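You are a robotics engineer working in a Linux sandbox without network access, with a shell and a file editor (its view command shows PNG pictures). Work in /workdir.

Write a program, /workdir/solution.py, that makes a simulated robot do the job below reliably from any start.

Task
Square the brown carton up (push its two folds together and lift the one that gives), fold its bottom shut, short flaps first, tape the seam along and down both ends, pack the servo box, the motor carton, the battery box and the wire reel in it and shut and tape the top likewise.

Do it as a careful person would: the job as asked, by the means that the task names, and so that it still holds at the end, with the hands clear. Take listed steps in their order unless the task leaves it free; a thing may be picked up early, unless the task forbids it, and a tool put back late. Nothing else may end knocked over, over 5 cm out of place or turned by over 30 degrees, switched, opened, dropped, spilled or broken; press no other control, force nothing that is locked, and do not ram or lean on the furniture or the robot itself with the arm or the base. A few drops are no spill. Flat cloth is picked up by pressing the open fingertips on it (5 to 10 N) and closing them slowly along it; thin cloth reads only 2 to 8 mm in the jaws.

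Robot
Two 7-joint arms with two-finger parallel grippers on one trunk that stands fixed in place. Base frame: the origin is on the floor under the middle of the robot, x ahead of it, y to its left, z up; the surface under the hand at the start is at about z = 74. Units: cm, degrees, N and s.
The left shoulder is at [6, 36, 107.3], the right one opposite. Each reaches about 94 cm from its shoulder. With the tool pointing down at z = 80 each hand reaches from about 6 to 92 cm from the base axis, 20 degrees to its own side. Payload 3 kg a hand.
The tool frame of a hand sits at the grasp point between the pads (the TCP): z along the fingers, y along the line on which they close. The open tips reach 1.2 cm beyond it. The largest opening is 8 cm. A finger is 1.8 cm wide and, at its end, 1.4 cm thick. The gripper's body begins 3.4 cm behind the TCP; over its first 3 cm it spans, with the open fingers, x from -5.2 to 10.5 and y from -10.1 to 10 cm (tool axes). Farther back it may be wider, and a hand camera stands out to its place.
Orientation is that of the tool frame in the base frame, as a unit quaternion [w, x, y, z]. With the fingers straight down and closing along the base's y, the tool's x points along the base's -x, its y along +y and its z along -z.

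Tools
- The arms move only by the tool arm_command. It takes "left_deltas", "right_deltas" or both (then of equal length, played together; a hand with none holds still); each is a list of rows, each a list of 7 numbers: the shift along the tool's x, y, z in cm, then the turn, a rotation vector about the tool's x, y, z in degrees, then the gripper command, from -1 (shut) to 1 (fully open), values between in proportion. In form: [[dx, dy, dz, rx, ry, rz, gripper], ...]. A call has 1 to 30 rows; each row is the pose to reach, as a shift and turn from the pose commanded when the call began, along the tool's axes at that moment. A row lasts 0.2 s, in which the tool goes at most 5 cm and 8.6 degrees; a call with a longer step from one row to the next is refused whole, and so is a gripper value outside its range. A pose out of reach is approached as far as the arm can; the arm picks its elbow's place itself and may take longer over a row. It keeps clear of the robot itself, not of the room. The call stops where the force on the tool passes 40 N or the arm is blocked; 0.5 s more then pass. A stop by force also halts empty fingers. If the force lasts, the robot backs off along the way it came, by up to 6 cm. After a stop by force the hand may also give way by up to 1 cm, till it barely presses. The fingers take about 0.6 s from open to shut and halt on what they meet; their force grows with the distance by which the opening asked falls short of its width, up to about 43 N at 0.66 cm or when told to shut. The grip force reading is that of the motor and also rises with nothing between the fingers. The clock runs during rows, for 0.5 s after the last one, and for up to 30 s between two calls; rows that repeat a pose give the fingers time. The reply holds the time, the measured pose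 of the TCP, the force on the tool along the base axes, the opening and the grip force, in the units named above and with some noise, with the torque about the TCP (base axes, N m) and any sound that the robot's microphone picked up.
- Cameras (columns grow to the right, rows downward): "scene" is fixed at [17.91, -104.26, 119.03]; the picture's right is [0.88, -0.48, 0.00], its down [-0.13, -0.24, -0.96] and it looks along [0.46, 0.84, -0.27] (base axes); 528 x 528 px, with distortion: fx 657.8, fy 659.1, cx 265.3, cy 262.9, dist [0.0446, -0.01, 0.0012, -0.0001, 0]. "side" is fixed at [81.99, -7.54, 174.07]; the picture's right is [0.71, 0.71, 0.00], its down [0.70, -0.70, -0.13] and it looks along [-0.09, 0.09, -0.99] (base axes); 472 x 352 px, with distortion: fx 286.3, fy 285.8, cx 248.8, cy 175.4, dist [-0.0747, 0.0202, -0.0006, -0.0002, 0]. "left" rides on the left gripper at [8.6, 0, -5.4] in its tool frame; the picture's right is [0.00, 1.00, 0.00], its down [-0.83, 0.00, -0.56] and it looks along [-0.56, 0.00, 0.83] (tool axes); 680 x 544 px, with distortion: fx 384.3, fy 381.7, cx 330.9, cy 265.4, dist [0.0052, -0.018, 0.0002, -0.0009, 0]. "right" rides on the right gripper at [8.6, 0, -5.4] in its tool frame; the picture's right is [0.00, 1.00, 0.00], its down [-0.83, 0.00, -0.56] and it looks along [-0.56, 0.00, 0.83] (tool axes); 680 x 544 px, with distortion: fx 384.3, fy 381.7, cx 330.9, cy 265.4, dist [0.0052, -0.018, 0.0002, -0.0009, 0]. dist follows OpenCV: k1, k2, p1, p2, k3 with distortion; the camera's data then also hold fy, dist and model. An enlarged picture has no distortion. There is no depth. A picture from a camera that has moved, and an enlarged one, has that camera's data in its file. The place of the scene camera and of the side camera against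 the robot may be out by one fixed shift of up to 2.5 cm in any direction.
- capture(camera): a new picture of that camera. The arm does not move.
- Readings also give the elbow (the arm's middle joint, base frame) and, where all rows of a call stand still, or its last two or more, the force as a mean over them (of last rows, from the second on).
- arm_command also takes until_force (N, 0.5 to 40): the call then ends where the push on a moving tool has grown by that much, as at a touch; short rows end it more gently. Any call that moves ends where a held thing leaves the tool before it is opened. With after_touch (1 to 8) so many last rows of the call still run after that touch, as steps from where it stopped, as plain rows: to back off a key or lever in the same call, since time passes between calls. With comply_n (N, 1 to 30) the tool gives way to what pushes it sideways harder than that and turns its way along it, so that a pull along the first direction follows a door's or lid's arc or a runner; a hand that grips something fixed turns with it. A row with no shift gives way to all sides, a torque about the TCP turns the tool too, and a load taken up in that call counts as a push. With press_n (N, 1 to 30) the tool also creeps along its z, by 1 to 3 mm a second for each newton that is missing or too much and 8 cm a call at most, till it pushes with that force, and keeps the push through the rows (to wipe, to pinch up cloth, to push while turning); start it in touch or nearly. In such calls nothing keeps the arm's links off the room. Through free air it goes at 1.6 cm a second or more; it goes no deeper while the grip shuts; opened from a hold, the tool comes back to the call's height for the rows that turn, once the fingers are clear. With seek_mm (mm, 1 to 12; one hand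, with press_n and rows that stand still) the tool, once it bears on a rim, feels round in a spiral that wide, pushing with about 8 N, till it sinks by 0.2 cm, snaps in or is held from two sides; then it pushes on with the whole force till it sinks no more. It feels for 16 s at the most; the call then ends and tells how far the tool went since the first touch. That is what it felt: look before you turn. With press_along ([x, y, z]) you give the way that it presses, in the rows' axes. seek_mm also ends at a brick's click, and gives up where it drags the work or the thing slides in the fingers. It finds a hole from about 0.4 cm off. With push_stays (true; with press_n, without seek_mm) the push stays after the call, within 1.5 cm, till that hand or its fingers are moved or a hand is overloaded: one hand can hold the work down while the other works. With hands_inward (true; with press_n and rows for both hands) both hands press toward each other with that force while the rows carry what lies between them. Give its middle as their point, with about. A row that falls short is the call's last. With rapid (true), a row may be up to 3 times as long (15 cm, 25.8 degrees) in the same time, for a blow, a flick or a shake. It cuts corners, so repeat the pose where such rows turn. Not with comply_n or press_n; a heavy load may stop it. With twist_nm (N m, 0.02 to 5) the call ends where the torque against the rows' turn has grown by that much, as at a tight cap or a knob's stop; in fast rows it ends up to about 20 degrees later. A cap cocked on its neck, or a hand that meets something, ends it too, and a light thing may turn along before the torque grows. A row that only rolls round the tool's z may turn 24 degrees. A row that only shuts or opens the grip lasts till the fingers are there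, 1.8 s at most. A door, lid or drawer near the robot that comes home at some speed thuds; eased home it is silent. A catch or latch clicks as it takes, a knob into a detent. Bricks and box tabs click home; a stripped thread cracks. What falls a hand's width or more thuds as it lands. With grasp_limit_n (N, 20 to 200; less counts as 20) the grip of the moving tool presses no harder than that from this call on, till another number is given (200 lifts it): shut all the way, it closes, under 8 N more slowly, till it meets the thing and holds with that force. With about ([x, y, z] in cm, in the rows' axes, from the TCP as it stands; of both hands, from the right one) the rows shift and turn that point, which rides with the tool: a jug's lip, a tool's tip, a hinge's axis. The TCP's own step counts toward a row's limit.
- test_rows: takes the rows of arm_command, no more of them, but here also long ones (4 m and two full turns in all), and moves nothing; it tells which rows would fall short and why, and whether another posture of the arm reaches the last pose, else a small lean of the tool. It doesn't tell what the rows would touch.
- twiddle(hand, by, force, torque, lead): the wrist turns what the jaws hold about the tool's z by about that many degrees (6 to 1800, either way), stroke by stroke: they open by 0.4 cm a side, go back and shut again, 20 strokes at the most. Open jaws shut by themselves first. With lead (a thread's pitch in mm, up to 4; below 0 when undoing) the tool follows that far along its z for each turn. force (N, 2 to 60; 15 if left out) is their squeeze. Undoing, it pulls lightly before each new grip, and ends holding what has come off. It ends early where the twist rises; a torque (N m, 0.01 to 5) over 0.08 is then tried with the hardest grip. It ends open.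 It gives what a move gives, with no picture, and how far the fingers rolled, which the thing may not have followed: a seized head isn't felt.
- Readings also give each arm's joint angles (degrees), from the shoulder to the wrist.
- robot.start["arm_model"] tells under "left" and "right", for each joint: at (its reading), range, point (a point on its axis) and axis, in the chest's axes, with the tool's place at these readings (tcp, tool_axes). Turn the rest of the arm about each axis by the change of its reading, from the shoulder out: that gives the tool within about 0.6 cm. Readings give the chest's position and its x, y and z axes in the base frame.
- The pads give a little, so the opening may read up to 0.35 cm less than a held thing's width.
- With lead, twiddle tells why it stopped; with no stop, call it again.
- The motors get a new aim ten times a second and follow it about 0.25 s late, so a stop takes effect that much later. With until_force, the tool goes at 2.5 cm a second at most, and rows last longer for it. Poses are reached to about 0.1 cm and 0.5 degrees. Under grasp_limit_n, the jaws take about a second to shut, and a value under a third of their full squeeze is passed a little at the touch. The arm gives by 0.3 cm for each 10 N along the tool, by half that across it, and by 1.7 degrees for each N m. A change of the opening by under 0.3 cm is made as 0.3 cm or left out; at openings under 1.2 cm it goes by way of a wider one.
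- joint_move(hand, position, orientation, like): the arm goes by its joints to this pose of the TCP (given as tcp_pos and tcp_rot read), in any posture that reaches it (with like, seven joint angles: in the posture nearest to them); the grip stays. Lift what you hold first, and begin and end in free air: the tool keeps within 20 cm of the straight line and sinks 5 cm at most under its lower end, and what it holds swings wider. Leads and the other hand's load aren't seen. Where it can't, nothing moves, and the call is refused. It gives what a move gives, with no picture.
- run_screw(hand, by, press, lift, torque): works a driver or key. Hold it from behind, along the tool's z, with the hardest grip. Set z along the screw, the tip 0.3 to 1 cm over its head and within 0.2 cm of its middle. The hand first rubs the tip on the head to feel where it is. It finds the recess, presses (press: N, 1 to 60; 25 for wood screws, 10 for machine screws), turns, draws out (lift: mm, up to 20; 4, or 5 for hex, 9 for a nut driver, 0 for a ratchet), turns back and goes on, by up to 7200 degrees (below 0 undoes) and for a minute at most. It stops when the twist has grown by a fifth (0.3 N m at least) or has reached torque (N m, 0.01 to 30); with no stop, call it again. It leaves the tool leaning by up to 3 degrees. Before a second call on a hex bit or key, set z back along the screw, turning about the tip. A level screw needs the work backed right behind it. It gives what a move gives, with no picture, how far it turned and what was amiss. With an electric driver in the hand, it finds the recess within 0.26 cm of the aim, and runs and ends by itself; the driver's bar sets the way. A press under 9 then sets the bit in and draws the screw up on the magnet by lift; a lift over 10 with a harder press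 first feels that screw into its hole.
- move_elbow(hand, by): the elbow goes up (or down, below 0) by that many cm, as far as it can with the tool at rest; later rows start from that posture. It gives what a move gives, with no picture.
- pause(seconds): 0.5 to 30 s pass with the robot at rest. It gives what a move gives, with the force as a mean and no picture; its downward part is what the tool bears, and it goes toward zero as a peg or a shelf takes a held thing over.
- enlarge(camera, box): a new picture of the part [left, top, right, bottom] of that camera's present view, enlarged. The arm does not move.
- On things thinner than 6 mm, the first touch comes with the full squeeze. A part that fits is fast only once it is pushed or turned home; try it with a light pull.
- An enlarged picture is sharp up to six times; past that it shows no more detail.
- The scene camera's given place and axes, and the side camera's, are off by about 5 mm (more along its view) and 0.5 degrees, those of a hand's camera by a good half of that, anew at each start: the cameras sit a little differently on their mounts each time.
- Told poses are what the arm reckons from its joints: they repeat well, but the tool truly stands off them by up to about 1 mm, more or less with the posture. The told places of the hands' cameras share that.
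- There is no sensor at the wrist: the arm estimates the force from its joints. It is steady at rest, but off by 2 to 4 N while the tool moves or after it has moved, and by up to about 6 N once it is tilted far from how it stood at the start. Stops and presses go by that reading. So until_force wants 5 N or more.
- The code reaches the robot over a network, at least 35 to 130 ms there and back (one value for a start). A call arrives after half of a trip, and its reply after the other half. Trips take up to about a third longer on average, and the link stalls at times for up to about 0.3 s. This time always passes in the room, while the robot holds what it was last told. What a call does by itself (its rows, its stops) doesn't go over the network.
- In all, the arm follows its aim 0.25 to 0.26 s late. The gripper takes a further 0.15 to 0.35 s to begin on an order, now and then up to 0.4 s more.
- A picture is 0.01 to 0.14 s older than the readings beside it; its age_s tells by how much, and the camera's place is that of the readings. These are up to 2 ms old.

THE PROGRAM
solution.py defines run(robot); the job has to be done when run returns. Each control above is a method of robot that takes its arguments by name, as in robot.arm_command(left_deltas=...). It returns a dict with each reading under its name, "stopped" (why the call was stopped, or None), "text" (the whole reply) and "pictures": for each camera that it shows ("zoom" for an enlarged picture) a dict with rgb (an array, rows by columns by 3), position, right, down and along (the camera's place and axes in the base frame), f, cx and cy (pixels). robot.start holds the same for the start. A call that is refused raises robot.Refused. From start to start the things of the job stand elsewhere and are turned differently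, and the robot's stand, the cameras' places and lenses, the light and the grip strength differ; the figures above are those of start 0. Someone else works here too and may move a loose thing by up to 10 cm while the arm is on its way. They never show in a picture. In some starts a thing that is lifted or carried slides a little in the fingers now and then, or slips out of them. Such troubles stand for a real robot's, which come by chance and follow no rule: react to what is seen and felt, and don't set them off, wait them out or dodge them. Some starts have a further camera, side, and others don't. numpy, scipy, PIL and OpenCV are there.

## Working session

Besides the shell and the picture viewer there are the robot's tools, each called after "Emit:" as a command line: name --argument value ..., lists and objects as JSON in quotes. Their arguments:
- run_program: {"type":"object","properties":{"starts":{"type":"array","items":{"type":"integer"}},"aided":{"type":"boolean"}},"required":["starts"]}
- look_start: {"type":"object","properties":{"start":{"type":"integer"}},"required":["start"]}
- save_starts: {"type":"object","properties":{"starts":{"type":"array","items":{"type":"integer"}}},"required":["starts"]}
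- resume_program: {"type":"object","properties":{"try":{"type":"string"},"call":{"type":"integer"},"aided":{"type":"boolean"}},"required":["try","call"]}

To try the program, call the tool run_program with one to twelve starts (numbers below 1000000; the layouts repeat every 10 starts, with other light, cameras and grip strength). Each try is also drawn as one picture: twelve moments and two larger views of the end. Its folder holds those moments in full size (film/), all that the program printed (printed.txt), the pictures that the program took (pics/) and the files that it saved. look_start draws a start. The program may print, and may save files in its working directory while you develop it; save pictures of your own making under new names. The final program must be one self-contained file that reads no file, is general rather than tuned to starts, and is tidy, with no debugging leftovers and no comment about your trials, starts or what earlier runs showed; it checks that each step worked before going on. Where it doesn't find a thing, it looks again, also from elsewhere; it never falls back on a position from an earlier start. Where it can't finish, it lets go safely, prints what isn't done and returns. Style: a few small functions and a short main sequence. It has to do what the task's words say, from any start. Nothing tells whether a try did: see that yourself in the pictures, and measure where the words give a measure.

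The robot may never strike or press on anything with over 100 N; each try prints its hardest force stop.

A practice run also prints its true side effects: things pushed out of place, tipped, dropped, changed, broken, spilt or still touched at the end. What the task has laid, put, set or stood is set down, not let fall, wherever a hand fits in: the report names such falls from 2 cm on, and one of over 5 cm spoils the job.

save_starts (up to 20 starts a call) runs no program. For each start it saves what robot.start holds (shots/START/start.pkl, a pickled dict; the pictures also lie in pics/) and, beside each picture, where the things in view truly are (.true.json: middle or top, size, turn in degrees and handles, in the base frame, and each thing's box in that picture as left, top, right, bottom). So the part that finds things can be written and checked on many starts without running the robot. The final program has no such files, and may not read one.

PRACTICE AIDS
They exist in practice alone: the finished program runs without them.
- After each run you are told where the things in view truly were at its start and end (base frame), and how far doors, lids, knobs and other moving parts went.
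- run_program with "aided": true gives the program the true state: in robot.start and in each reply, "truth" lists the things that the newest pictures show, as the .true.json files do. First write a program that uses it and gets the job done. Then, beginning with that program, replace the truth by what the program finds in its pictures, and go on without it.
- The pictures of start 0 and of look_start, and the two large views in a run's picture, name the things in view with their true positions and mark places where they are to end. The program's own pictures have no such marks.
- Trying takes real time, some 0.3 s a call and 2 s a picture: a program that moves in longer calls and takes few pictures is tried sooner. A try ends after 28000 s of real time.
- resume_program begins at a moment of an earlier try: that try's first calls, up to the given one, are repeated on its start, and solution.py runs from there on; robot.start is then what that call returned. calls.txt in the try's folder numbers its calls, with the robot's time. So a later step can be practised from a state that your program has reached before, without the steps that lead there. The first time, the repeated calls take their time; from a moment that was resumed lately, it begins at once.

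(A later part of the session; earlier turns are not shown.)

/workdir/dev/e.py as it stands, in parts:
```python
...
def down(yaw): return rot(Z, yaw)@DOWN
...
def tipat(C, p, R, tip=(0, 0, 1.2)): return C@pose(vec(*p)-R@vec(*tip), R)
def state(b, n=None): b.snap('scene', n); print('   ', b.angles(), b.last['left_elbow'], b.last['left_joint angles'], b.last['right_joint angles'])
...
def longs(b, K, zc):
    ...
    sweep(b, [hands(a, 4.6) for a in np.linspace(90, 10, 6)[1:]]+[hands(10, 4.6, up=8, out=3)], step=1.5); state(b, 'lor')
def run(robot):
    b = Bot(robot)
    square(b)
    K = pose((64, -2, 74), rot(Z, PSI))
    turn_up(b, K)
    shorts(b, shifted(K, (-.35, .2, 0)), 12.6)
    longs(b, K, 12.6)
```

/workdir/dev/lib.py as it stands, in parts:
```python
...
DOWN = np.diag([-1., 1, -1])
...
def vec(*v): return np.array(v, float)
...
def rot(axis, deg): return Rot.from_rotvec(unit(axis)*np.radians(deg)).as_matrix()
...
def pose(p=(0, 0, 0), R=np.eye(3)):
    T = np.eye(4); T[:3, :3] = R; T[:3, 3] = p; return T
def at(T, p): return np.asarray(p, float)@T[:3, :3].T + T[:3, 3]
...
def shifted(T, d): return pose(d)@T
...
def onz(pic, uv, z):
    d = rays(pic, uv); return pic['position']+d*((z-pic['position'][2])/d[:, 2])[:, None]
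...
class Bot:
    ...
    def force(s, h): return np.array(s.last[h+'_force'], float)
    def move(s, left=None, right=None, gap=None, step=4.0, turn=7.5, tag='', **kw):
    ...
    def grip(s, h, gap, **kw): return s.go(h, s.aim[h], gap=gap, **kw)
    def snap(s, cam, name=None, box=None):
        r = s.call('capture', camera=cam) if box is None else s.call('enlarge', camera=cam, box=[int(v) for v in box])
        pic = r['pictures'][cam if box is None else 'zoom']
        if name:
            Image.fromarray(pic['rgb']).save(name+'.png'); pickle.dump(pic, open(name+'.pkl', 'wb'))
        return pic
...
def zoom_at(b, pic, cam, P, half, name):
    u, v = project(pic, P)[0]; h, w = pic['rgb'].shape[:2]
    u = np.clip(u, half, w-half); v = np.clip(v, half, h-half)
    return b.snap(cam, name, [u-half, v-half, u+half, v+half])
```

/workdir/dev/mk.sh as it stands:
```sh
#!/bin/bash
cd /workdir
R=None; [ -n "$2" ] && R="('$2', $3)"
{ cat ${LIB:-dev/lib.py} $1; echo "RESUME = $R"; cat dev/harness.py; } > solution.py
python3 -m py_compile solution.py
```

Emit:
resume_program --try "016_start7" --call 54 --aided true

```text
start 7: the program ran to its end; ended at 125 s after 22 calls; force stops 0; side effects: none; picture: runs/017_start7/film.png
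truly, at the start (base frame, cm): brown carton middle [71.0, 0.5, 74.2], turned -90.0 degrees; servo box middle [66.9, 36.7, 76.1], turned 76.0 degrees; brown carton inside top [66.5, 0.5, 81.8], turned -90.0 degrees; motor carton middle [69.9, 45.0, 75.9], turned 158.0 degrees; battery box middle [77.1, 33.4, 76.0], turned 67.0 degrees; wire reel middle [80.1, 41.9, 76.0], turned 72.0 degrees; brown carton back bottom flap middle [62.1, -14.5, 75.1], turned to 0.0 degrees (shut 90.0, open 0.0); brown carton front bottom flap middle [62.1, 0.5, 74.2], turned to 0.0 degrees (shut 90.0, open 0.0); brown carton left bottom flap middle [62.5, 4.0, 74.8], turned to 0.0 degrees (shut 90.0, open 0.0); brown carton right bottom flap middle [62.5, -18.0, 74.4], turned to -0.0 degrees (shut 90.0, open 0.0); brown carton back wall middle [71.0, -14.5, 75.1], turned to 178.0 degrees (shut 90.0, open 0.0); brown carton left wall middle [71.0, 4.0, 74.8], turned to 2.0 degrees (shut 90.0, open 0.0); brown carton right wall middle [71.0, -18.1, 74.4], turned to 2.0 degrees (shut 90.0, open 0.0); spares tray middle [73.5, 39.2, 74.6], turned 72.0 degrees; brown carton back top flap middle [79.9, -14.5, 75.1], turned to 0.0 degrees (shut 90.0, open 0.0); brown carton front top flap middle [79.9, 0.5, 74.2], turned to 0.0 degrees (shut 90.0, open 0.0)
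truly, at the end (base frame, cm): brown carton middle [58.5, -7.2, 86.6], turned -45.0 degrees; servo box middle [66.9, 36.7, 76.1], turned 76.0 degrees; brown carton inside top [63.9, -1.8, 91.1], turned -45.0 degrees; motor carton middle [69.9, 45.0, 75.9], turned 158.0 degrees; battery box middle [77.1, 33.4, 76.0], turned 67.0 degrees; wire reel middle [80.1, 41.9, 76.0], turned 72.0 degrees; brown carton back bottom flap middle [67.3, 1.4, 94.0], turned to 53.0 degrees (shut 90.0, open 0.0); brown carton front bottom flap middle [60.6, -5.1, 94.0], turned to 53.0 degrees (shut 90.0, open 0.0); brown carton back wall middle [69.5, 3.5, 86.6], turned to 90.9 degrees (shut 90.0, open 0.0); brown carton right bottom flap middle [69.2, -7.0, 91.5], turned to 87.8 degrees (shut 90.0, open 0.0); brown carton left bottom flap middle [58.7, 3.3, 91.3], turned to 90.5 degrees (shut 90.0, open 0.0); brown carton right wall middle [71.9, -9.7, 86.6], turned to 89.1 degrees (shut 90.0, open 0.0); brown carton left wall middle [56.0, 6.0, 86.6], turned to 89.1 degrees (shut 90.0, open 0.0); brown carton front top flap middle [58.5, -7.2, 77.8], turned to 1.1 degrees (shut 90.0, open 0.0); brown carton back top flap middle [69.4, 3.5, 77.8], turned to 0.8 degrees (shut 90.0, open 0.0); brown carton right top flap middle [71.9, -9.7, 78.2], turned to -0.0 degrees (shut 90.0, open 0.0)
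truly, parts that move: brown carton back bottom flap turns from 90 (shut) to 0 (open) degrees: 0 at the start, 0 to 90.3 on the way, 53 at the end; brown carton front bottom flap turns from 90 (shut) to 0 (open) degrees: 0 at the start, 0 to 90.3 on the way, 53 at the end; brown carton left bottom flap turns from 90 (shut) to 0 (open) degrees: 0 at the start, 0 to 151.4 on the way, 90.5 at the end; brown carton right bottom flap turns from 90 (shut) to 0 (open) degrees: -0 at the start, -0 to 144.3 on the way, 87.8 at the end; brown carton back wall turns from 90 (shut) to 0 (open) degrees: 178 at the start, 90.3 to 178 on the way, 90.9 at the end; brown carton left wall turns from 90 (shut) to 0 (open) degrees: 2 at the start, 2 to 89.7 on the way, 89.1 at the end; brown carton right wall turns from 90 (shut) to 0 (open) degrees: 2 at the start, 2 to 89.7 on the way, 89.1 at the end; brown carton back top flap turns from 90 (shut) to 0 (open) degrees: 0 at the start, 0 to 1 on the way, 0.8 at the end
22.9, 73.9, -6.1, 75.0, -21.4]
#60  L[71.2 5.2 97.7] F[-1 -2 -1] g5.0 R[56.8 -9.1 97.6] F[1 2 0] g5.0
    bbf=0 btf=1 bw=90 fbf=0 ftf=0 lbf=91 ltf=0 lw=90 rbf=86 rtf=0 rw=90 body [58.4, -7.4, 86.6] yaw -45.0 tilt 90 [34.89, 35.81, 122.61] [-13.6, 53.5, 57.7, 75.0, -36.4, 75.1, -92.9] [0.1, 9.0, 27.6, 125.7, -2.5, 38.8, -16.1]
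#62  L[69.4 3.4 98.3] F[5 4 1] g5.0 off 0.4,0 R[58.7 -7.3 98.2] F[-4 -5 2] g5.0
    bbf=14 btf=1 bw=90 fbf=15 ftf=0 lbf=91 ltf=0 lw=90 rbf=86 rtf=0 rw=90 body [58.5, -7.3, 86.6] yaw -45.0 tilt 90 [34.83, 35.91, 122.79] [-14.2, 53.4, 59.5, 76.3, -33.4, 75.4, -92.2] [0.7, 11.5, 27.8, 122.8, -2.8, 35.8, -15.5]
#64  L[68.3 2.4 98] F[3 4 2] g5.0 off 0.4,0 R[59.8 -6.2 97.8] F[-3 -4 3] g5.0
    bbf=30 btf=1 bw=91 fbf=30 ftf=0 lbf=91 ltf=0 lw=89 rbf=86 rtf=0 rw=89 body [58.5, -7.2, 86.6] yaw -45.0 tilt 90 [35.01, 36.21, 122.29] [-14.8, 54.6, 60.8, 76.8, -30.8, 75.4, -92.3] [0.7, 13.2, 28.1, 122.9, -2.2, 30.2, -16.1]
#66  L[66.9 0.9 95.9] F[2 5 4] g5.0 off 0.3,0 R[61.2 -4.8 95.9] F[0 -2 6] g4.9
    bbf=57 btf=1 bw=91 fbf=57 ftf=1 lbf=91 ltf=0 lw=89 rbf=88 rtf=0 rw=89 body [58.5, -7.2, 86.6] yaw -45.0 tilt 90 [35.8, 36.99, 120.51] [-16.2, 58.6, 62.5, 77.7, -26.6, 74.0, -93.9] [0.5, 17.3, 28.5, 125.0, -1.9, 16.5, -17.4]
#68  L[66.4 0.3 94] F[-3 0 7] g5.0 off 0.4,0 R[61.7 -4.3 94] F[2 0 6] g5.0 off 0.5,0
    bbf=82 btf=1 bw=91 fbf=81 ftf=1 lbf=91 ltf=0 lw=89 rbf=89 rtf=0 rw=89 body [58.5, -7.2, 86.6] yaw -45.0 tilt 90 [36.29, 37.12, 119.5] [-15.9, 60.6, 62.1, 78.0, -25.7, 72.8, -94.5] [1.3, 20.6, 27.6, 125.2, -2.6, 10.6, -17.5]
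#70  L[66.4 0.3 93.4] F[2 0 6] g5.0 off 0.4,0 R[61.8 -4.2 93.4] F[1 -1 6] g5.0 off 0.4,0
    bbf=90 btf=1 bw=91 fbf=89 ftf=1 lbf=91 ltf=0 lw=89 rbf=90 rtf=0 rw=89 body [58.5, -7.2, 86.6] yaw -45.0 tilt 90 [36.39, 37.1, 119.19] [-16.0, 61.1, 62.0, 78.3, -25.7, 72.2, -94.7] [2.1, 21.4, 26.9, 125.0, -3.2, 10.2, -17.1]
#72  L[66.4 0.3 93.4] F[2 1 12] g5.0 off 0.8,0 R[61.8 -4.2 93.3] F[-1 -3 12] g5.0 off 0.7,0
    bbf=90 btf=1 bw=91 fbf=90 ftf=0 lbf=91 ltf=0 lw=89 rbf=90 rtf=0 rw=89 body [58.5, -7.2, 86.6] yaw -45.0 tilt 90 [36.39, 37.1, 119.19] [-15.9, 61.1, 61.9, 78.2, -25.7, 72.2, -94.7] [2.2, 21.6, 26.7, 124.9, -3.3, 10.0, -17.0]
#75  L[71.9 5.9 104.7] F[-1 0 -1] g5.0 R[56.1 -9.9 104.7] F[2 0 2] g5.0
    bbf=53 btf=1 bw=91 fbf=53 ftf=1 lbf=90 ltf=0 lw=89 rbf=88 rtf=0 rw=89 body [58.5, -7.2, 86.6] yaw -45.0 tilt 90 [34.3, 34.82, 123.5] [-11.9, 51.7, 58.9, 65.6, -31.8, 84.4, -96.2] [-0.9, -0.3, 27.7, 125.6, 5.0, 44.5, -21.4]
```

```bash
cd /workdir && python3 - <<'E'
import json,glob
for s in range(10):
    seen={}
    for f in glob.glob(f'shots/{s}/pics/*.true.json'):
        d=json.load(open(f))
        L=d if isinstance(d,list) else d.get('things',d)
        for t in L:
            if 'gun' in t['name'] or 'tray' in t['name']: seen[t['name']]={k:v for k,v in t.items() if k not in('box','name','tilt')}
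    print(s,seen)
E
ls tmp pics | head -80; cat dev/g3.py | head -40
```

```text
0 {'red tape gun': {'centre': [76.7, -40.8, 76.9], 'size': [30.7, 12.5, 5.8], 'yaw': -14.0, 'foot_top_z': [74.0, 79.8], 'handles': [[67.2, -40.3, 76.9]]}, 'spares tray': {'centre': [74.1, 20.1, 74.6], 'size': [20.0, 24.0, 1.2], 'yaw': -179.0, 'foot_top_z': [74.0, 75.2]}}
1 {'red tape gun': {'centre': [70.7, -36.1, 76.9], 'size': [30.7, 12.5, 5.8], 'yaw': 4.0, 'foot_top_z': [74.0, 79.8], 'handles': [[61.4, -38.4, 76.9]]}}
2 {'red tape gun': {'centre': [74.7, -38.0, 76.9], 'size': [30.7, 12.5, 5.8], 'yaw': 7.0, 'foot_top_z': [74.0, 79.8], 'handles': [[65.6, -40.8, 76.9]]}}
3 {'spares tray': {'centre': [69.9, 32.4, 74.6], 'size': [20.0, 24.0, 1.2], 'yaw': -178.0, 'foot_top_z': [74.0, 75.2]}}
4 {'spares tray': {'centre': [74.8, 34.1, 74.6], 'size': [20.0, 24.0, 1.2], 'yaw': 172.0, 'foot_top_z': [74.0, 75.2]}}
5 {'spares tray': {'centre': [70.9, 41.9, 74.6], 'size': [20.0, 24.0, 1.2], 'yaw': 124.0, 'foot_top_z': [74.0, 75.2]}}
6 {}
7 {'spares tray': {'centre': [73.5, 39.2, 74.6], 'size': [20.0, 24.0, 1.2], 'yaw': 72.0, 'foot_top_z': [74.0, 75.2]}}
8 {'red tape gun': {'centre': [77.7, -36.6, 76.9], 'size': [30.7, 12.5, 5.8], 'yaw': -11.0, 'foot_top_z': [74.0, 79.8], 'handles': [[68.1, -36.5, 76.9]]}}
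9 {'spares tray': {'centre': [74.3, 29.4, 74.6], 'size': [20.0, 24.0, 1.2], 'yaw': -178.0, 'foot_top_z': [74.0, 75.2]}}
pics:

tmp:
all_left.png
all_right.png
all_scene.png
m.png
exec(open('dev/lib.py').read())
L=lambda f: pickle.load(open(f,'rb'))
ims=[];k=24
for i,ax in ((0,0),(2,1)):
    pic=L(f'runs/005_start4/h{i}.pkl'); T=L(f'runs/005_start4/h{i}T.pkl')
    u,v=np.meshgrid(np.arange(28*k)/k-14,np.arange(26*k)/k-22)
    P=np.zeros(u.shape+(3,)); P[...,ax]=u; P[...,2]=v
    uv=project(pic,at(T,P.reshape(-1,3))).astype(np.float32).reshape(u.shape+(2,))
    im=cv2.remap(pic['rgb'],uv[...,0],uv[...,1],cv2.INTER_LINEAR)
    ov=im.copy()
    for x in range(-14,14,2): cv2.line(ov,((x+14)*k,0),((x+14)*k,9999),(255,0,0),1); cv2.putText(im,str(x),((x+14)*k,10),0,0.4,(255,255,0))
    for y in range(-22,4,2): cv2.line(ov,(0,(y+22)*k),(9999,(y+22)*k),(255,0,0),1); cv2.putText(im,str(y),(0,(y+22)*k),0,0.4,(255,255,0))
    ims.append(cv2.addWeighted(im,.75,ov,.25,0))
Image.fromarray(np.hstack(ims)).save('tmp/m.png')
```

```bash
cd /workdir && python3 - <<'E'
s=open('dev/e.py').read()
s=s.replace("def run(robot):", '''ROLLER = vec(14.15, -5.05, 0)
HOLD = pose((-3.6, -1.85, 0), DOWN)
def gun_at(K, s, z, lean):
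    R = rot(X, -lean)@np.column_stack([-Z, -Y, -X])
    return tipat(K, (0, s, z), R, ROLLER)@HOLD
def take_gun(b):
    b.move(right=[shifted(b.aim['right'], (0, -10, 6)), pose((62, -36, 118), down(0))], gap=6); b.snap('right', 'gun')
    t = b.truth['red tape gun']; print(t)
    G = pose(t['centre'], rot(Z, t['yaw']))
    b.move(right=[shifted(G@HOLD, (0, 0, 6))]); b.move(right=G@HOLD, step=2); b.grip('right', 0); b.snap('right', 'gun1')
    b.move(right=shifted(G@HOLD, (-2, 0, 14)), step=2); b.snap('right', 'gun2'); print(b.last['right_moment'], b.last['right_gripper_force'])
    return G
def look(b, K, s, z, name):
    state(b); print('      M', b.last['right_moment'], 'F', K[:3, :3].T@b.force('right'))
    p = b.snap('scene'); zoom_at(b, p, 'scene', at(K, (0, s, z)), 60, name); b.snap('left', name+'L')
    for n, t in b.truth.items():
        if 'tape' in n: print('      ', t)
def tape(b, K, zc):
    top = zc+5.28
    press = lambda s, dz, lean=20: tipat(K, (0, s, top+dz), rot(X, -lean)@down(-90), E2)
    E2 = (.9, 0, 1.2)
    b.move(left=[press(5, 9), press(5, 4)], gap=6); b.move(left=press(5, -.5), step=1); state(b, 'roof')
    take_gun(b)
    e = 11.35+1.2
    b.move(right=[gun_at(K, -e-8, top+2, -45)]); look(b, K, -e-8, top+2, 't0')
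    b.move(right=[gun_at(K, -e-2, top-5, -45)], step=2)
    b.move(right=[gun_at(K, -e+.5, top-5, -45)], step=.5); look(b, K, -e, top-5, 't1')
    b.move(right=[gun_at(K, -e+.5, top-2.5, -45)], step=.5); look(b, K, -e, top-3, 't2')
    arc = [gun_at(K, -11.35-.7*np.cos(a), top+.7*np.sin(a), -45+30*a/1.57) for a in np.linspace(0, 1.57, 4)]
    b.move(right=arc, step=.5); look(b, K, -e, top, 't3')
    b.move(right=gun_at(K, -6, top+.7, 0), step=.7); look(b, K, -8, top, 't4')
def run(robot):''').replace("    longs(b, K, 12.6)\n", "    longs(b, K, 12.6)\n    tape(b, K, 12.6)\n")
open('dev/e.py','w').write(s)
E
tail -1 runs/017_start7/calls.txt; dev/mk.sh dev/e.py 017_start7 76
```

```text
76 125.2 s capture
```

Emit:
resume_program --try "017_start7" --call 76 --aided true

```text
start 7: the program crashed; ended at 138 s after 5 calls; force stops 0; side effects: sp carton back bottom is still touched; sp carton front bottom is still touched; picture: runs/018_start7/film.png
truly, at the start (base frame, cm): brown carton middle [71.0, 0.5, 74.2], turned -90.0 degrees; servo box middle [66.9, 36.7, 76.1], turned 76.0 degrees; brown carton inside top [66.5, 0.5, 81.8], turned -90.0 degrees; motor carton middle [69.9, 45.0, 75.9], turned 158.0 degrees; battery box middle [77.1, 33.4, 76.0], turned 67.0 degrees; wire reel middle [80.1, 41.9, 76.0], turned 72.0 degrees; brown carton back bottom flap middle [62.1, -14.5, 75.1], turned to 0.0 degrees (shut 90.0, open 0.0); brown carton front bottom flap middle [62.1, 0.5, 74.2], turned to 0.0 degrees (shut 90.0, open 0.0); brown carton left bottom flap middle [62.5, 4.0, 74.8], turned to 0.0 degrees (shut 90.0, open 0.0); brown carton right bottom flap middle [62.5, -18.0, 74.4], turned to -0.0 degrees (shut 90.0, open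 0.0); brown carton back wall middle [71.0, -14.5, 75.1], turned to 178.0 degrees (shut 90.0, open 0.0); brown carton left wall middle [71.0, 4.0, 74.8], turned to 2.0 degrees (shut 90.0, open 0.0); brown carton right wall middle [71.0, -18.1, 74.4], turned to 2.0 degrees (shut 90.0, open 0.0); spares tray middle [73.5, 39.2, 74.6], turned 72.0 degrees; brown carton back top flap middle [79.9, -14.5, 75.1], turned to 0.0 degrees (shut 90.0, open 0.0); brown carton front top flap middle [79.9, 0.5, 74.2], turned to 0.0 degrees (shut 90.0, open 0.0)
truly, at the end (base frame, cm): brown carton middle [58.5, -7.2, 86.6], turned -45.0 degrees; servo box middle [66.9, 36.7, 76.1], turned 76.0 degrees; brown carton inside top [63.9, -1.8, 91.1], turned -45.0 degrees; motor carton middle [69.9, 45.0, 75.9], turned 158.0 degrees; battery box middle [77.1, 33.4, 76.0], turned 67.0 degrees; wire reel middle [80.1, 41.9, 76.0], turned 72.0 degrees; brown carton left bottom flap middle [58.7, 3.3, 91.3], turned to 90.5 degrees (shut 90.0, open 0.0); brown carton front bottom flap middle [61.2, -4.5, 91.7], turned to 90.0 degrees (shut 90.0, open 0.0); brown carton back bottom flap middle [66.7, 0.8, 91.7], turned to 89.9 degrees (shut 90.0, open 0.0); brown carton left wall middle [56.0, 6.0, 86.6], turned to 89.1 degrees (shut 90.0, open 0.0); brown carton back wall middle [69.4, 3.5, 86.6], turned to 90.9 degrees (shut 90.0, open 0.0); brown carton right bottom flap middle [69.2, -7.0, 91.3], turned to 89.7 degrees (shut 90.0, open 0.0); brown carton left top flap middle [56.0, 6.0, 78.1], turned to 0.0 degrees (shut 90.0, open 0.0); brown carton right wall middle [71.9, -9.7, 86.6], turned to 89.1 degrees (shut 90.0, open 0.0); brown carton front top flap middle [58.5, -7.2,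 77.8], turned to 1.4 degrees (shut 90.0, open 0.0); brown carton back top flap middle [69.4, 3.5, 77.8], turned to 0.8 degrees (shut 90.0, open 0.0)
truly, parts that move: brown carton back bottom flap turns from 90 (shut) to 0 (open) degrees: 0 at the start, 0 to 90.3 on the way, 89.9 at the end; brown carton front bottom flap turns from 90 (shut) to 0 (open) degrees: 0 at the start, 0 to 90.3 on the way, 90 at the end; brown carton left bottom flap turns from 90 (shut) to 0 (open) degrees: 0 at the start, 0 to 151.4 on the way, 90.5 at the end; brown carton right bottom flap turns from 90 (shut) to 0 (open) degrees: -0 at the start, -0 to 144.3 on the way, 89.7 at the end; brown carton back wall turns from 90 (shut) to 0 (open) degrees: 178 at the start, 90.4 to 178 on the way, 90.9 at the end; brown carton left wall turns from 90 (shut) to 0 (open) degrees: 2 at the start, 2 to 89.6 on the way, 89.1 at the end; brown carton right wall turns from 90 (shut) to 0 (open) degrees: 2 at the start, 2 to 89.6 on the way, 89.1 at the end; brown carton back top flap turns from 90 (shut) to 0 (open) degrees: 0 at the start, 0 to 1 on the way, 0.8 at the end
    bbf=53 btf=1 bw=91 fbf=53 ftf=1 lbf=90 ltf=0 lw=89 rbf=88 rtf=0 rw=89 body [58.5, -7.2, 86.6] yaw -45.0 tilt 90 [34.3, 34.82, 123.5] [-11.9, 51.7, 58.9, 65.6, -31.8, 84.4, -96.2] [-0.9, -0.3, 27.7, 125.6, 5.0, 44.5, -21.4]
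#77  L[60.9 1.2 97.4] F[-2 0 0] g6.0
#78  L[60.9 1.2 93.3] F[0 0 10] g6.0 off 0.5,0
    bbf=90 btf=1 bw=91 fbf=90 ftf=1 lbf=90 ltf=0 lw=89 rbf=90 rtf=0 rw=89 body [58.5, -7.2, 86.6] yaw -45.0 tilt 90 [26.9, 34.31, 132.39] [-10.7, 28.0, 42.6, 118.1, -30.8, 23.7, 6.7] [-0.9, -0.3, 27.7, 125.5, 4.9, 44.6, -21.4]
#80  R[62.1 -36 118] F[0 0 0] g6.0
Traceback (most recent call last):
  File "solution.py", line 246, in run
    try: _run(rec)
         ~~~~^^^^^
  File "solution.py", line 217, in run
    tape(b, K, 12.6)
    ~~~~^^^^^^^^^^^^
  File "solution.py", line 201, in tape
    take_gun(b)
    ~~~~~~~~^^^
  File "solution.py", line 186, in take_gun
    t = b.truth['red tape gun']; print(t)
        ~~~~~~~^^^^^^^^^^^^^^^^
KeyError: 'red tape gun'
```

View /workdir/runs/018_start7/gun.png

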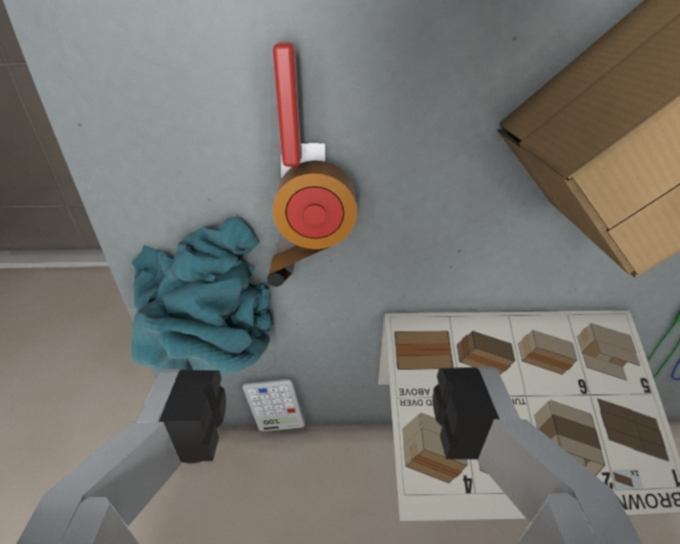

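```bash
cd /workdir && python3 - <<'E'
import pickle
log=pickle.load(open('runs/018_start7/log.pkl','rb'))
for t in log[-1][2]['truth']: print(t)
names=set()
for n,k,r in log:
    for t in r.get('truth') or []: names.add(t['name'])
print(names)
E
python3 - <<'E'
import json,glob
for s in range(20):
    names=set()
    for f in glob.glob(f'/workdir/shots/{s}/pics/*.true.json'):
        d=json.load(open(f))
        L=d if isinstance(d,list) else d.get('things',d)
        names|={t['name'] for t in L if 'carton ' not in t['name']}
    print(s,names)
E
```

```text
{'name': 'brown carton', 'centre': [58.5, -7.2, 86.6], 'size': [22.0, 10.1, 0.4], 'yaw': -45.0, 'tilt': 90, 'foot_top_z': [81.6, 91.7]}
{'name': 'servo box', 'centre': [66.9, 36.7, 76.1], 'size': [6.2, 4.4, 3.4], 'yaw': 76.0, 'tilt': 0, 'foot_top_z': [74.4, 77.8]}
{'name': 'brown carton inside', 'top': [63.9, -1.8, 91.1], 'size': [20.8, 13.8], 'yaw': -45.0}
{'name': 'motor carton', 'centre': [69.9, 45.0, 75.9], 'size': [7.2, 4.0, 3.0], 'yaw': 158.0, 'tilt': 0, 'foot_top_z': [74.4, 77.4]}
{'name': 'battery box', 'centre': [77.1, 33.4, 76.0], 'size': [6.4, 3.6, 3.2], 'yaw': 67.0, 'tilt': 0, 'foot_top_z': [74.4, 77.6]}
{'name': 'wire reel', 'centre': [80.1, 41.9, 76.0], 'size': [5.0, 5.0, 3.2], 'yaw': 72.0, 'tilt': 0, 'foot_top_z': [74.4, 77.6]}
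{'name': 'brown carton left bottom flap', 'centre': [58.7, 3.3, 91.3], 'handles': [[62.5, 2.9, 91.3]], 'moves': 'turns', 'axis': [0.72, 0.7, 0.0], 'pivot': [56.0, 6.0, 91.3], 'now': 90.5, 'shut_open': [90.0, 0.0]}
{'name': 'brown carton front bottom flap', 'centre': [61.2, -4.5, 91.7], 'handles': [[60.7, 0.1, 91.7]], 'moves': 'turns', 'axis': [-0.71, 0.7, 0.0], 'pivot': [58.5, -7.2, 91.7], 'now': 90.0, 'shut_open': [90.0, 0.0]}
{'name': 'brown carton back bottom flap', 'centre': [66.8, 0.8, 91.7], 'handles': [[67.2, -3.8, 91.7]], 'moves': 'turns', 'axis': [0.71, -0.7, 0.0], 'pivot': [69.4, 3.5, 91.7], 'now': 89.9, 'shut_open': [90.0, 0.0]}
{'name': 'brown carton left wall', 'centre': [56.0, 6.0, 86.6], 'moves': 'turns', 'axis': [0.0, 0.0, 1.0], 'pivot': [61.5, 11.2, 86.6], 'now': 89.1, 'shut_open': [90.0, 0.0]}
{'name': 'brown carton back wall', 'centre': [69.4, 3.5, 86.6], 'moves': 'turns', 'axis': [0.0, 0.0, 1.0], 'pivot': [77.1, -4.4, 86.6], 'now': 90.9, 'shut_open': [90.0, 0.0]}
{'name': 'brown carton right bottom flap', 'centre': [69.2, -7.0, 91.3], 'handles': [[65.4, -6.6, 91.4]], 'moves': 'turns', 'axis': [-0.72, -0.7, 0.0], 'pivot': [71.9, -9.7, 91.3], 'now': 89.7, 'shut_open': [90.0, 0.0]}
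{'name': 'brown carton left top flap', 'centre': [56.0, 6.0, 78.1], 'handles': [[56.0, 6.0, 75.2]], 'moves': 'turns', 'axis': [-0.72, -0.7, 0.0], 'pivot': [56.0, 6.0, 82.0], 'now': 0.0, 'shut_open': [90.0, 0.0]}
{'name': 'brown carton right wall', 'centre': [71.9, -9.7, 86.6], 'moves': 'turns', 'axis': [0.0, 0.0, 1.0], 'pivot': [66.4, -14.9, 86.6], 'now': 89.1, 'shut_open': [90.0, 0.0]}
{'name': 'brown carton front top flap', 'centre': [58.5, -7.2, 77.8], 'handles': [[58.6, -7.1, 74.8]], 'moves': 'turns', 'axis': [0.71, -0.7, 0.0], 'pivot': [58.5, -7.2, 81.6], 'now': 1.4, 'shut_open': [90.0, 0.0]}
{'name': 'brown carton back top flap', 'centre': [69.4, 3.5, 77.8], 'handles': [[69.4, 3.5, 74.8]], 'moves': 'turns', 'axis': [-0.71, 0.7, 0.0], 'pivot': [69.4, 3.5, 81.6], 'now': 0.8, 'shut_open': [90.0, 0.0]}
{'brown carton front bottom flap', 'battery box', 'wire reel', 'spares tray', 'motor carton', 'brown carton left wall', 'brown carton back top flap', 'brown carton front top flap', 'servo box', 'brown carton back wall', 'brown carton', 'brown carton left bottom flap', 'brown carton back bottom flap', 'brown carton left top flap', 'brown carton right top flap', 'brown carton inside', 'brown carton right wall', 'brown carton right bottom flap'}
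0 {'wire reel', 'spares tray', 'brown carton', 'battery box', 'red tape gun', 'servo box', 'motor carton'}
1 {'wire reel', 'brown carton', 'battery box', 'red tape gun', 'servo box', 'motor carton'}
2 {'wire reel', 'brown carton', 'battery box', 'red tape gun', 'servo box', 'motor carton'}
3 {'wire reel', 'spares tray', 'brown carton', 'battery box', 'servo box', 'motor carton'}
4 {'wire reel', 'spares tray', 'brown carton', 'battery box', 'servo box', 'motor carton'}
5 {'wire reel', 'spares tray', 'brown carton', 'battery box', 'servo box', 'motor carton'}
6 {'wire reel', 'brown carton', 'battery box', 'servo box', 'motor carton'}
7 {'wire reel', 'spares tray', 'brown carton', 'battery box', 'servo box', 'motor carton'}
8 {'wire reel', 'brown carton', 'battery box', 'red tape gun', 'servo box', 'motor carton'}
9 {'wire reel', 'spares tray', 'brown carton', 'battery box', 'servo box', 'motor carton'}
10 {'wire reel', 'brown carton', 'battery box', 'servo box', 'motor carton'}
11 {'wire reel', 'spares tray', 'brown carton', 'battery box', 'servo box', 'motor carton'}
12 {'wire reel', 'spares tray', 'brown carton', 'battery box', 'red tape gun', 'servo box', 'motor carton'}
13 {'wire reel', 'brown carton', 'battery box', 'red tape gun', 'servo box', 'motor carton'}
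14 {'wire reel', 'brown carton', 'battery box', 'red tape gun', 'servo box', 'motor carton'}
15 {'wire reel', 'spares tray', 'battery box', 'red tape gun', 'servo box', 'motor carton'}
16 {'wire reel', 'brown carton', 'battery box', 'red tape gun', 'servo box', 'motor carton'}
17 {'wire reel', 'spares tray', 'brown carton', 'battery box', 'servo box', 'motor carton'}
18 {'wire reel', 'spares tray', 'brown carton', 'battery box', 'red tape gun', 'servo box', 'motor carton'}
19 {'wire reel', 'spares tray', 'brown carton', 'battery box', 'servo box', 'motor carton'}
```

View /workdir/tmp/all_right.png

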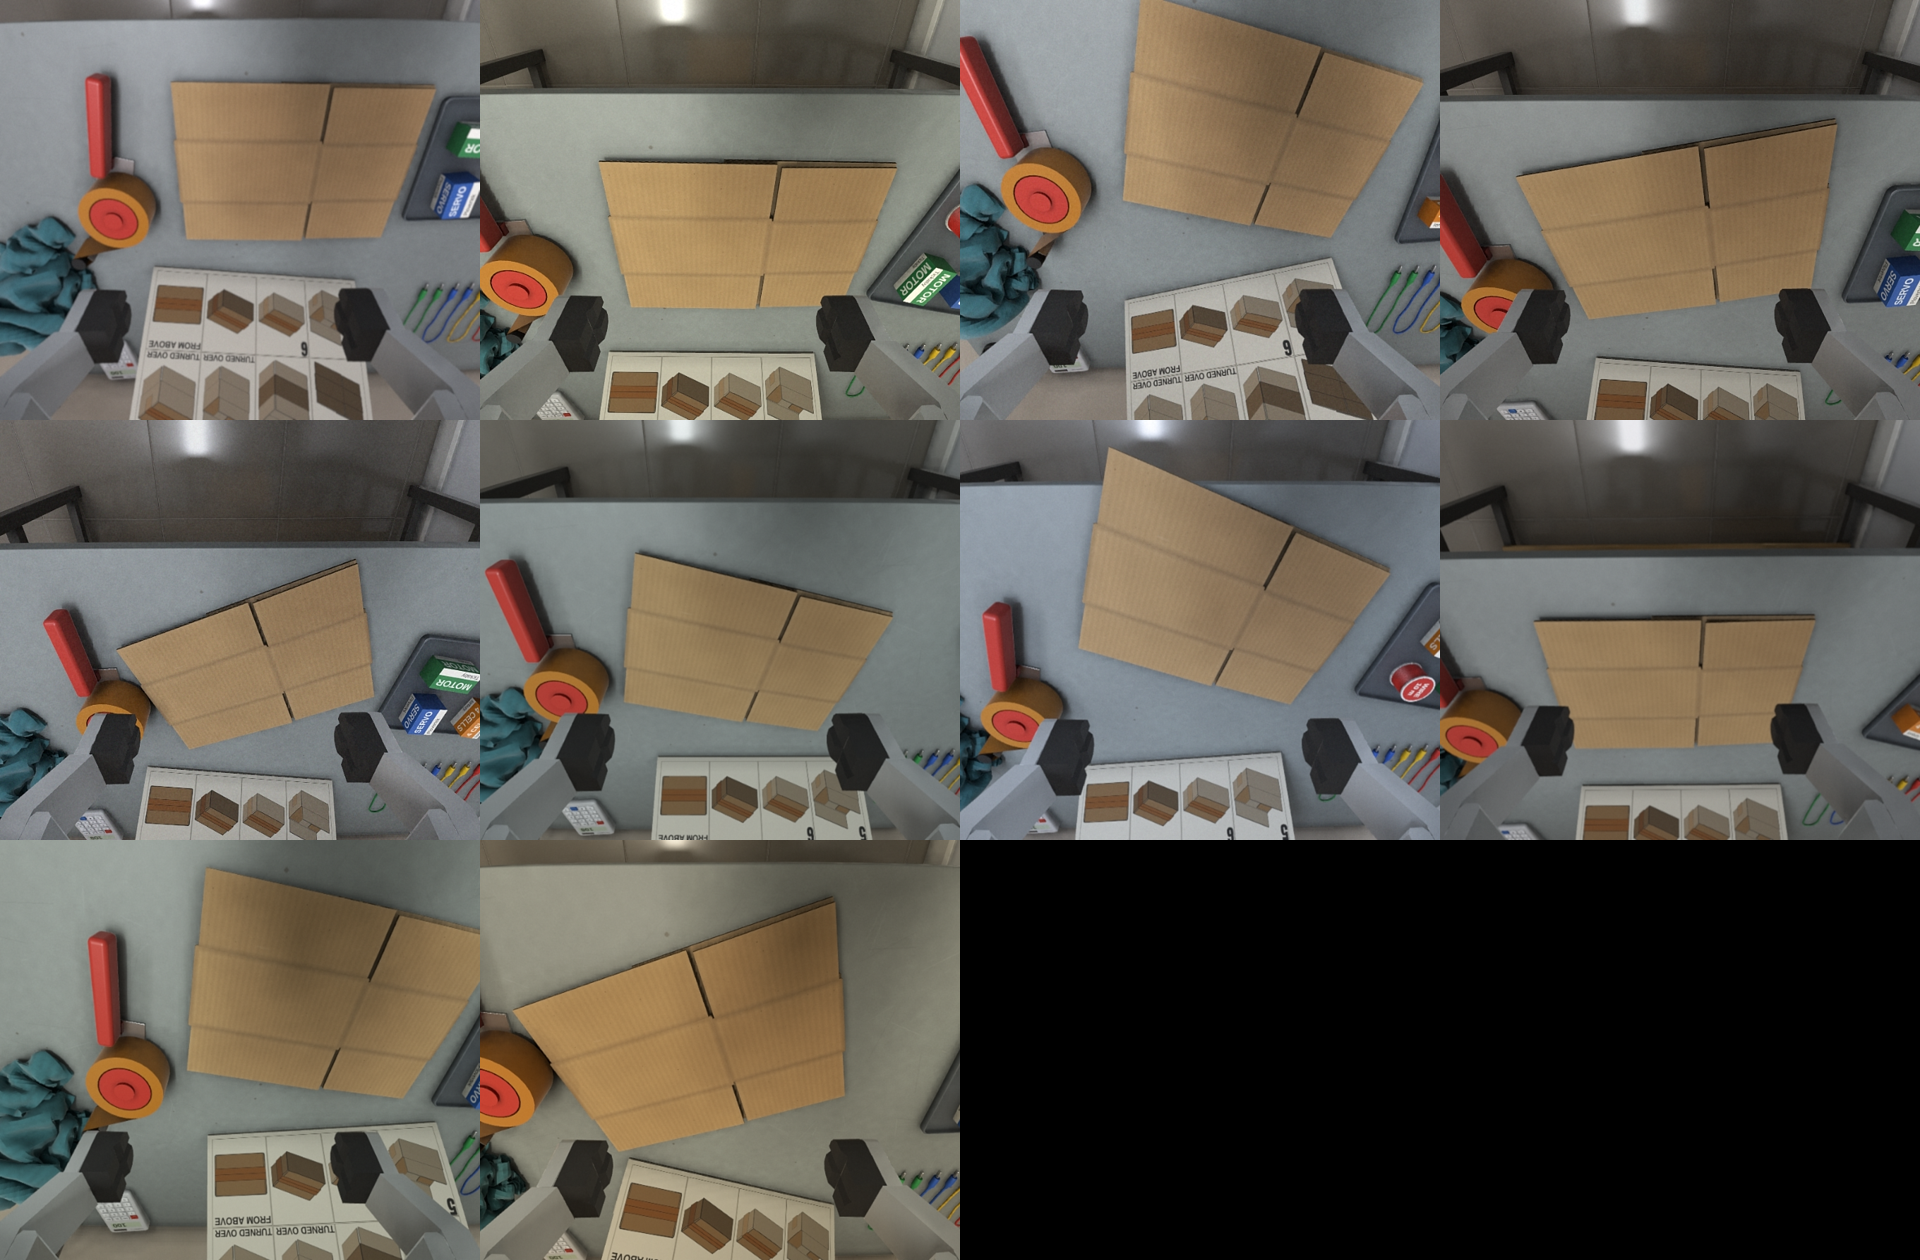

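```bash
cd /workdir && python3 - <<'E'
exec(open('dev/lib.py').read())
pic=pickle.load(open('runs/018_start7/gun.pkl','rb'))
for z in (78.4,79.3,79.8):
    print(z, onz(pic,[(314,213),(314,214.5),(284,43),(291,165)],z))
E
```

```text
78.4 [[75.91 -38.15 78.4]
 [76.13 -38.15 78.4]
 [56.66 -40.62 78.4]
 [69.47 -40.72 78.4]]
79.3 [[75.46 -38.1 79.3]
 [75.68 -38.11 79.3]
 [56.6 -40.53 79.3]
 [69.15 -40.62 79.3]]
79.8 [[75.21 -38.08 79.8]
 [75.42 -38.09 79.8]
 [56.56 -40.47 79.8]
 [68.97 -40.57 79.8]]
```

```bash
cd /workdir && python3 - <<'E'
s=open('dev/e.py').read()
s=s.replace("def take_gun(b):", '''def find_gun(pic):
    im = cv2.GaussianBlur(pic['rgb'], (0, 0), 1).astype(float)+5
    red = ((im[..., 0] > 2*im[..., 1]) & (im[..., 2] > .7*im[..., 1])).astype(np.uint8)
    n, lab, st, _ = cv2.connectedComponentsWithStats(cv2.morphologyEx(red, cv2.MORPH_CLOSE, np.ones((3, 3))))
    hub = handle = None
    for i in np.argsort(-st[1:, 4])[:2]+1:
        c = max(cv2.findContours((lab == i).astype(np.uint8), cv2.RETR_EXTERNAL, cv2.CHAIN_APPROX_NONE)[0], key=len)[:, 0]
        mid, size, _ = cv2.minAreaRect(onz(pic, c, 79.3)[:, :2].astype(np.float32))
        if max(size) < 1.5*min(size): hub = vec(*mid)
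        else: handle = vec(*cv2.minAreaRect(onz(pic, c, 77.8)[:, :2].astype(np.float32))[0])
    d = hub-handle; R = rot(Z, np.degrees(np.arctan2(d[1], d[0])-np.arctan2(2.7, 12.5)))
    return pose(vec(*hub, 76.9)-R@(3.7, .85, 0), R)
def take_gun(b):''').replace('''gap=6); b.snap('right', 'gun')
    t = b.truth['red tape gun']; print(t)
    G = pose(t['centre'], rot(Z, t['yaw']))
''','''gap=6)
    G = find_gun(b.snap('right', 'gun')); print(G)
''')
open('dev/e.py','w').write(s)
exec(open('dev/lib.py').read()); exec(s)
print(find_gun(pickle.load(open('runs/018_start7/gun.pkl','rb'))))
E
dev/mk.sh dev/e.py 018_start7 80
```

```text
[[1 -0.01 0 71.76]
 [0.01 1 0 -38.93]
 [0 0 1 76.9]
 [0 0 0 1]]
```

Emit:
resume_program --try "018_start7" --call 80 --aided true

```text
start 7: the program ran to its end; ended at 176 s after 33 calls; force stops 0; side effects: sp carton back bottom is still touched; sp carton front bottom is still touched; sp gun is still touched; picture: runs/019_start7/film.png
truly, at the start (base frame, cm): brown carton middle [71.0, 0.5, 74.2], turned -90.0 degrees; servo box middle [66.9, 36.7, 76.1], turned 76.0 degrees; brown carton inside top [66.5, 0.5, 81.8], turned -90.0 degrees; motor carton middle [69.9, 45.0, 75.9], turned 158.0 degrees; battery box middle [77.1, 33.4, 76.0], turned 67.0 degrees; wire reel middle [80.1, 41.9, 76.0], turned 72.0 degrees; brown carton back bottom flap middle [62.1, -14.5, 75.1], turned to 0.0 degrees (shut 90.0, open 0.0); brown carton front bottom flap middle [62.1, 0.5, 74.2], turned to 0.0 degrees (shut 90.0, open 0.0); brown carton left bottom flap middle [62.5, 4.0, 74.8], turned to 0.0 degrees (shut 90.0, open 0.0); brown carton right bottom flap middle [62.5, -18.0, 74.4], turned to -0.0 degrees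 (shut 90.0, open 0.0); brown carton back wall middle [71.0, -14.5, 75.1], turned to 178.0 degrees (shut 90.0, open 0.0); brown carton left wall middle [71.0, 4.0, 74.8], turned to 2.0 degrees (shut 90.0, open 0.0); brown carton right wall middle [71.0, -18.1, 74.4], turned to 2.0 degrees (shut 90.0, open 0.0); spares tray middle [73.5, 39.2, 74.6], turned 72.0 degrees; brown carton back top flap middle [79.9, -14.5, 75.1], turned to 0.0 degrees (shut 90.0, open 0.0); brown carton front top flap middle [79.9, 0.5, 74.2], turned to 0.0 degrees (shut 90.0, open 0.0)
truly, at the end (base frame, cm): servo box middle [66.9, 36.7, 76.1], turned 76.0 degrees; brown carton inside top [63.8, -1.7, 91.1], turned -45.0 degrees; motor carton middle [69.9, 45.0, 75.9], turned 158.0 degrees; battery box middle [77.1, 33.4, 76.0], turned 67.0 degrees; wire reel middle [80.1, 41.9, 76.0], turned 72.0 degrees; brown carton left bottom flap middle [58.6, 3.4, 91.3], turned to 90.5 degrees (shut 90.0, open 0.0); brown carton front bottom flap middle [61.1, -4.5, 91.7], turned to 90.3 degrees (shut 90.0, open 0.0); brown carton back bottom flap middle [66.7, 0.9, 91.7], turned to 90.3 degrees (shut 90.0, open 0.0); red tape gun middle [72.8, -10.7, 107.5], turned -45.0 degrees; brown carton left wall middle [55.9, 6.1, 86.6], turned to 89.2 degrees (shut 90.0, open 0.0); brown carton back wall middle [69.3, 3.6, 86.6], turned to 90.8 degrees (shut 90.0, open 0.0); brown carton right bottom flap middle [69.2, -6.9, 91.3], turned to 90.2 degrees (shut 90.0, open 0.0); brown carton left top flap middle [55.9, 6.1, 78.1], turned to 0.0 degrees (shut 90.0, open 0.0); brown carton right wall middle [71.9, -9.6, 86.6], turned to 89.2 degrees (shut 90.0, open 0.0); brown carton front top flap middle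 [58.5, -7.1, 77.8], turned to 1.3 degrees (shut 90.0, open 0.0); brown carton back top flap middle [69.3, 3.6, 77.8], turned to 0.6 degrees (shut 90.0, open 0.0)
truly, parts that move: brown carton back bottom flap turns from 90 (shut) to 0 (open) degrees: 0 at the start, 0 to 90.3 on the way, 90.3 at the end; brown carton front bottom flap turns from 90 (shut) to 0 (open) degrees: 0 at the start, 0 to 90.3 on the way, 90.3 at the end; brown carton left bottom flap turns from 90 (shut) to 0 (open) degrees: 0 at the start, 0 to 90.5 on the way, 90.5 at the end; brown carton right bottom flap turns from 90 (shut) to 0 (open) degrees: -0 at the start, -0 to 90.2 on the way, 90.2 at the end; brown carton back wall turns from 90 (shut) to 0 (open) degrees: 178 at the start, 90.8 to 178 on the way, 90.8 at the end; brown carton left wall turns from 90 (shut) to 0 (open) degrees: 2 at the start, 2 to 89.2 on the way, 89.2 at the end; brown carton right wall turns from 90 (shut) to 0 (open) degrees: 2 at the start, 2 to 89.2 on the way, 89.2 at the end; brown carton back top flap turns from 90 (shut) to 0 (open) degrees: 0 at the start, 0 to 1 on the way, 0.6 at the end
53.1]
      M [-0.46, 0.22, 0.42] F [3.54 -1.7 0.4]
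       {'name': 'red tape gun', 'centre': [86.5, -26.1, 99.7], 'size': [30.7, 12.5, 5.8], 'yaw': 128.0, 'tilt': 90, 'foot_top_z': [85.3, 114.0], 'handles': [[90.4, -31.1, 106.8]]}
#93  R[85.2 -24 98.4] F[2 0 0] g2.2 off 1.8,2 right hand out of reach, approached as far as the arm can: row 5 (row 5: joint 2, 5, 6 at its end (1 is at the shoulder); short by 1.7 cm and 2.0 degrees)
#94  R[83.2 -21.3 97.2] F[8 -3 0] g2.2 off 0.4,1 heard: rip
    bbf=90 btf=1 bw=91 fbf=90 ftf=1 lbf=90 ltf=0 lw=89 rbf=90 rtf=0 rw=89 body [58.5, -7.2, 86.6] yaw -45.0 tilt 90 [26.9, 34.31, 132.29] [-10.7, 28.0, 42.6, 118.1, -30.7, 23.9, 6.6] [-35.5, 96.2, 76.3, 57.5, -146.1, -26.4, -80.8]
      M [-0.87, -0.41, 0.44] F [3.54 -7.92 -0.5]
       {'name': 'red tape gun', 'centre': [82.3, -20.3, 93.2], 'size': [30.7, 12.5, 5.8], 'yaw': 135.0, 'tilt': 90, 'foot_top_z': [77.8, 108.6], 'handles': [[86.0, -24.0, 101.2]]}
#99  R[83.2 -21.3 99.6] F[8 -4 -2] g2.2 off 0.3,1 heard: rip
    bbf=90 btf=1 bw=91 fbf=90 ftf=1 lbf=90 ltf=0 lw=89 rbf=90 rtf=0 rw=89 body [58.5, -7.2, 86.6] yaw -45.0 tilt 90 [26.9, 34.31, 132.42] [-10.7, 28.0, 42.6, 118.1, -30.6, 23.9, 6.6] [-36.5, 91.0, 71.1, 62.0, -133.8, -26.0, -87.2]
      M [-0.89, -0.38, 0.45] F [2.76 -8.41 -2.2]
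       {'name': 'red tape gun', 'centre': [82.3, -20.2, 95.6], 'size': [30.7, 12.5, 5.8], 'yaw': 135.0, 'tilt': 90, 'foot_top_z': [80.2, 111.0], 'handles': [[85.9, -23.9, 103.6]]}
#104  R[77.6 -15.6 109.1] F[8 -1 5] g2.2 heard: rip, rip
    bbf=90 btf=1 bw=91 fbf=90 ftf=1 lbf=90 ltf=0 lw=89 rbf=90 rtf=0 rw=89 body [58.5, -7.2, 86.6] yaw -45.0 tilt 90 [26.8, 34.19, 132.39] [-10.6, 27.9, 42.5, 118.2, -30.6, 23.8, 6.6] [-47.4, 90.3, 86.9, 86.9, -149.7, -6.1, -106.1]
      M [-0.45, -0.23, 0.5] F [5.09 -6.79 4.8]
       {'name': 'red tape gun', 'centre': [78.2, -16.1, 104.9], 'size': [30.7, 12.5, 5.8], 'yaw': 134.0, 'tilt': 90, 'foot_top_z': [88.4, 121.3], 'handles': [[78.7, -16.6, 114.3]]}
#109  R[70.8 -8.8 110.6] F[8 -5 10] g2.7 off 0.4,3
    bbf=90 btf=1 bw=91 fbf=90 ftf=1 lbf=90 ltf=0 lw=89 rbf=90 rtf=0 rw=89 body [58.5, -7.2, 86.6] yaw -45.0 tilt 90 [26.8, 34.19, 132.39] [-10.6, 27.9, 42.5, 118.2, -30.6, 23.8, 6.7] [-50.6, 93.7, 92.5, 104.3, -162.4, 9.5, -113.9]
      M [-1.67, -0.75, 0.16] F [1.77 -9.26 9.6]
       {'name': 'red tape gun', 'centre': [72.8, -10.7, 107.5], 'size': [30.7, 12.5, 5.8], 'yaw': -45.0, 'tilt': 90, 'foot_top_z': [91.0, 123.9], 'handles': [[69.8, -7.6, 115.9]]}
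```

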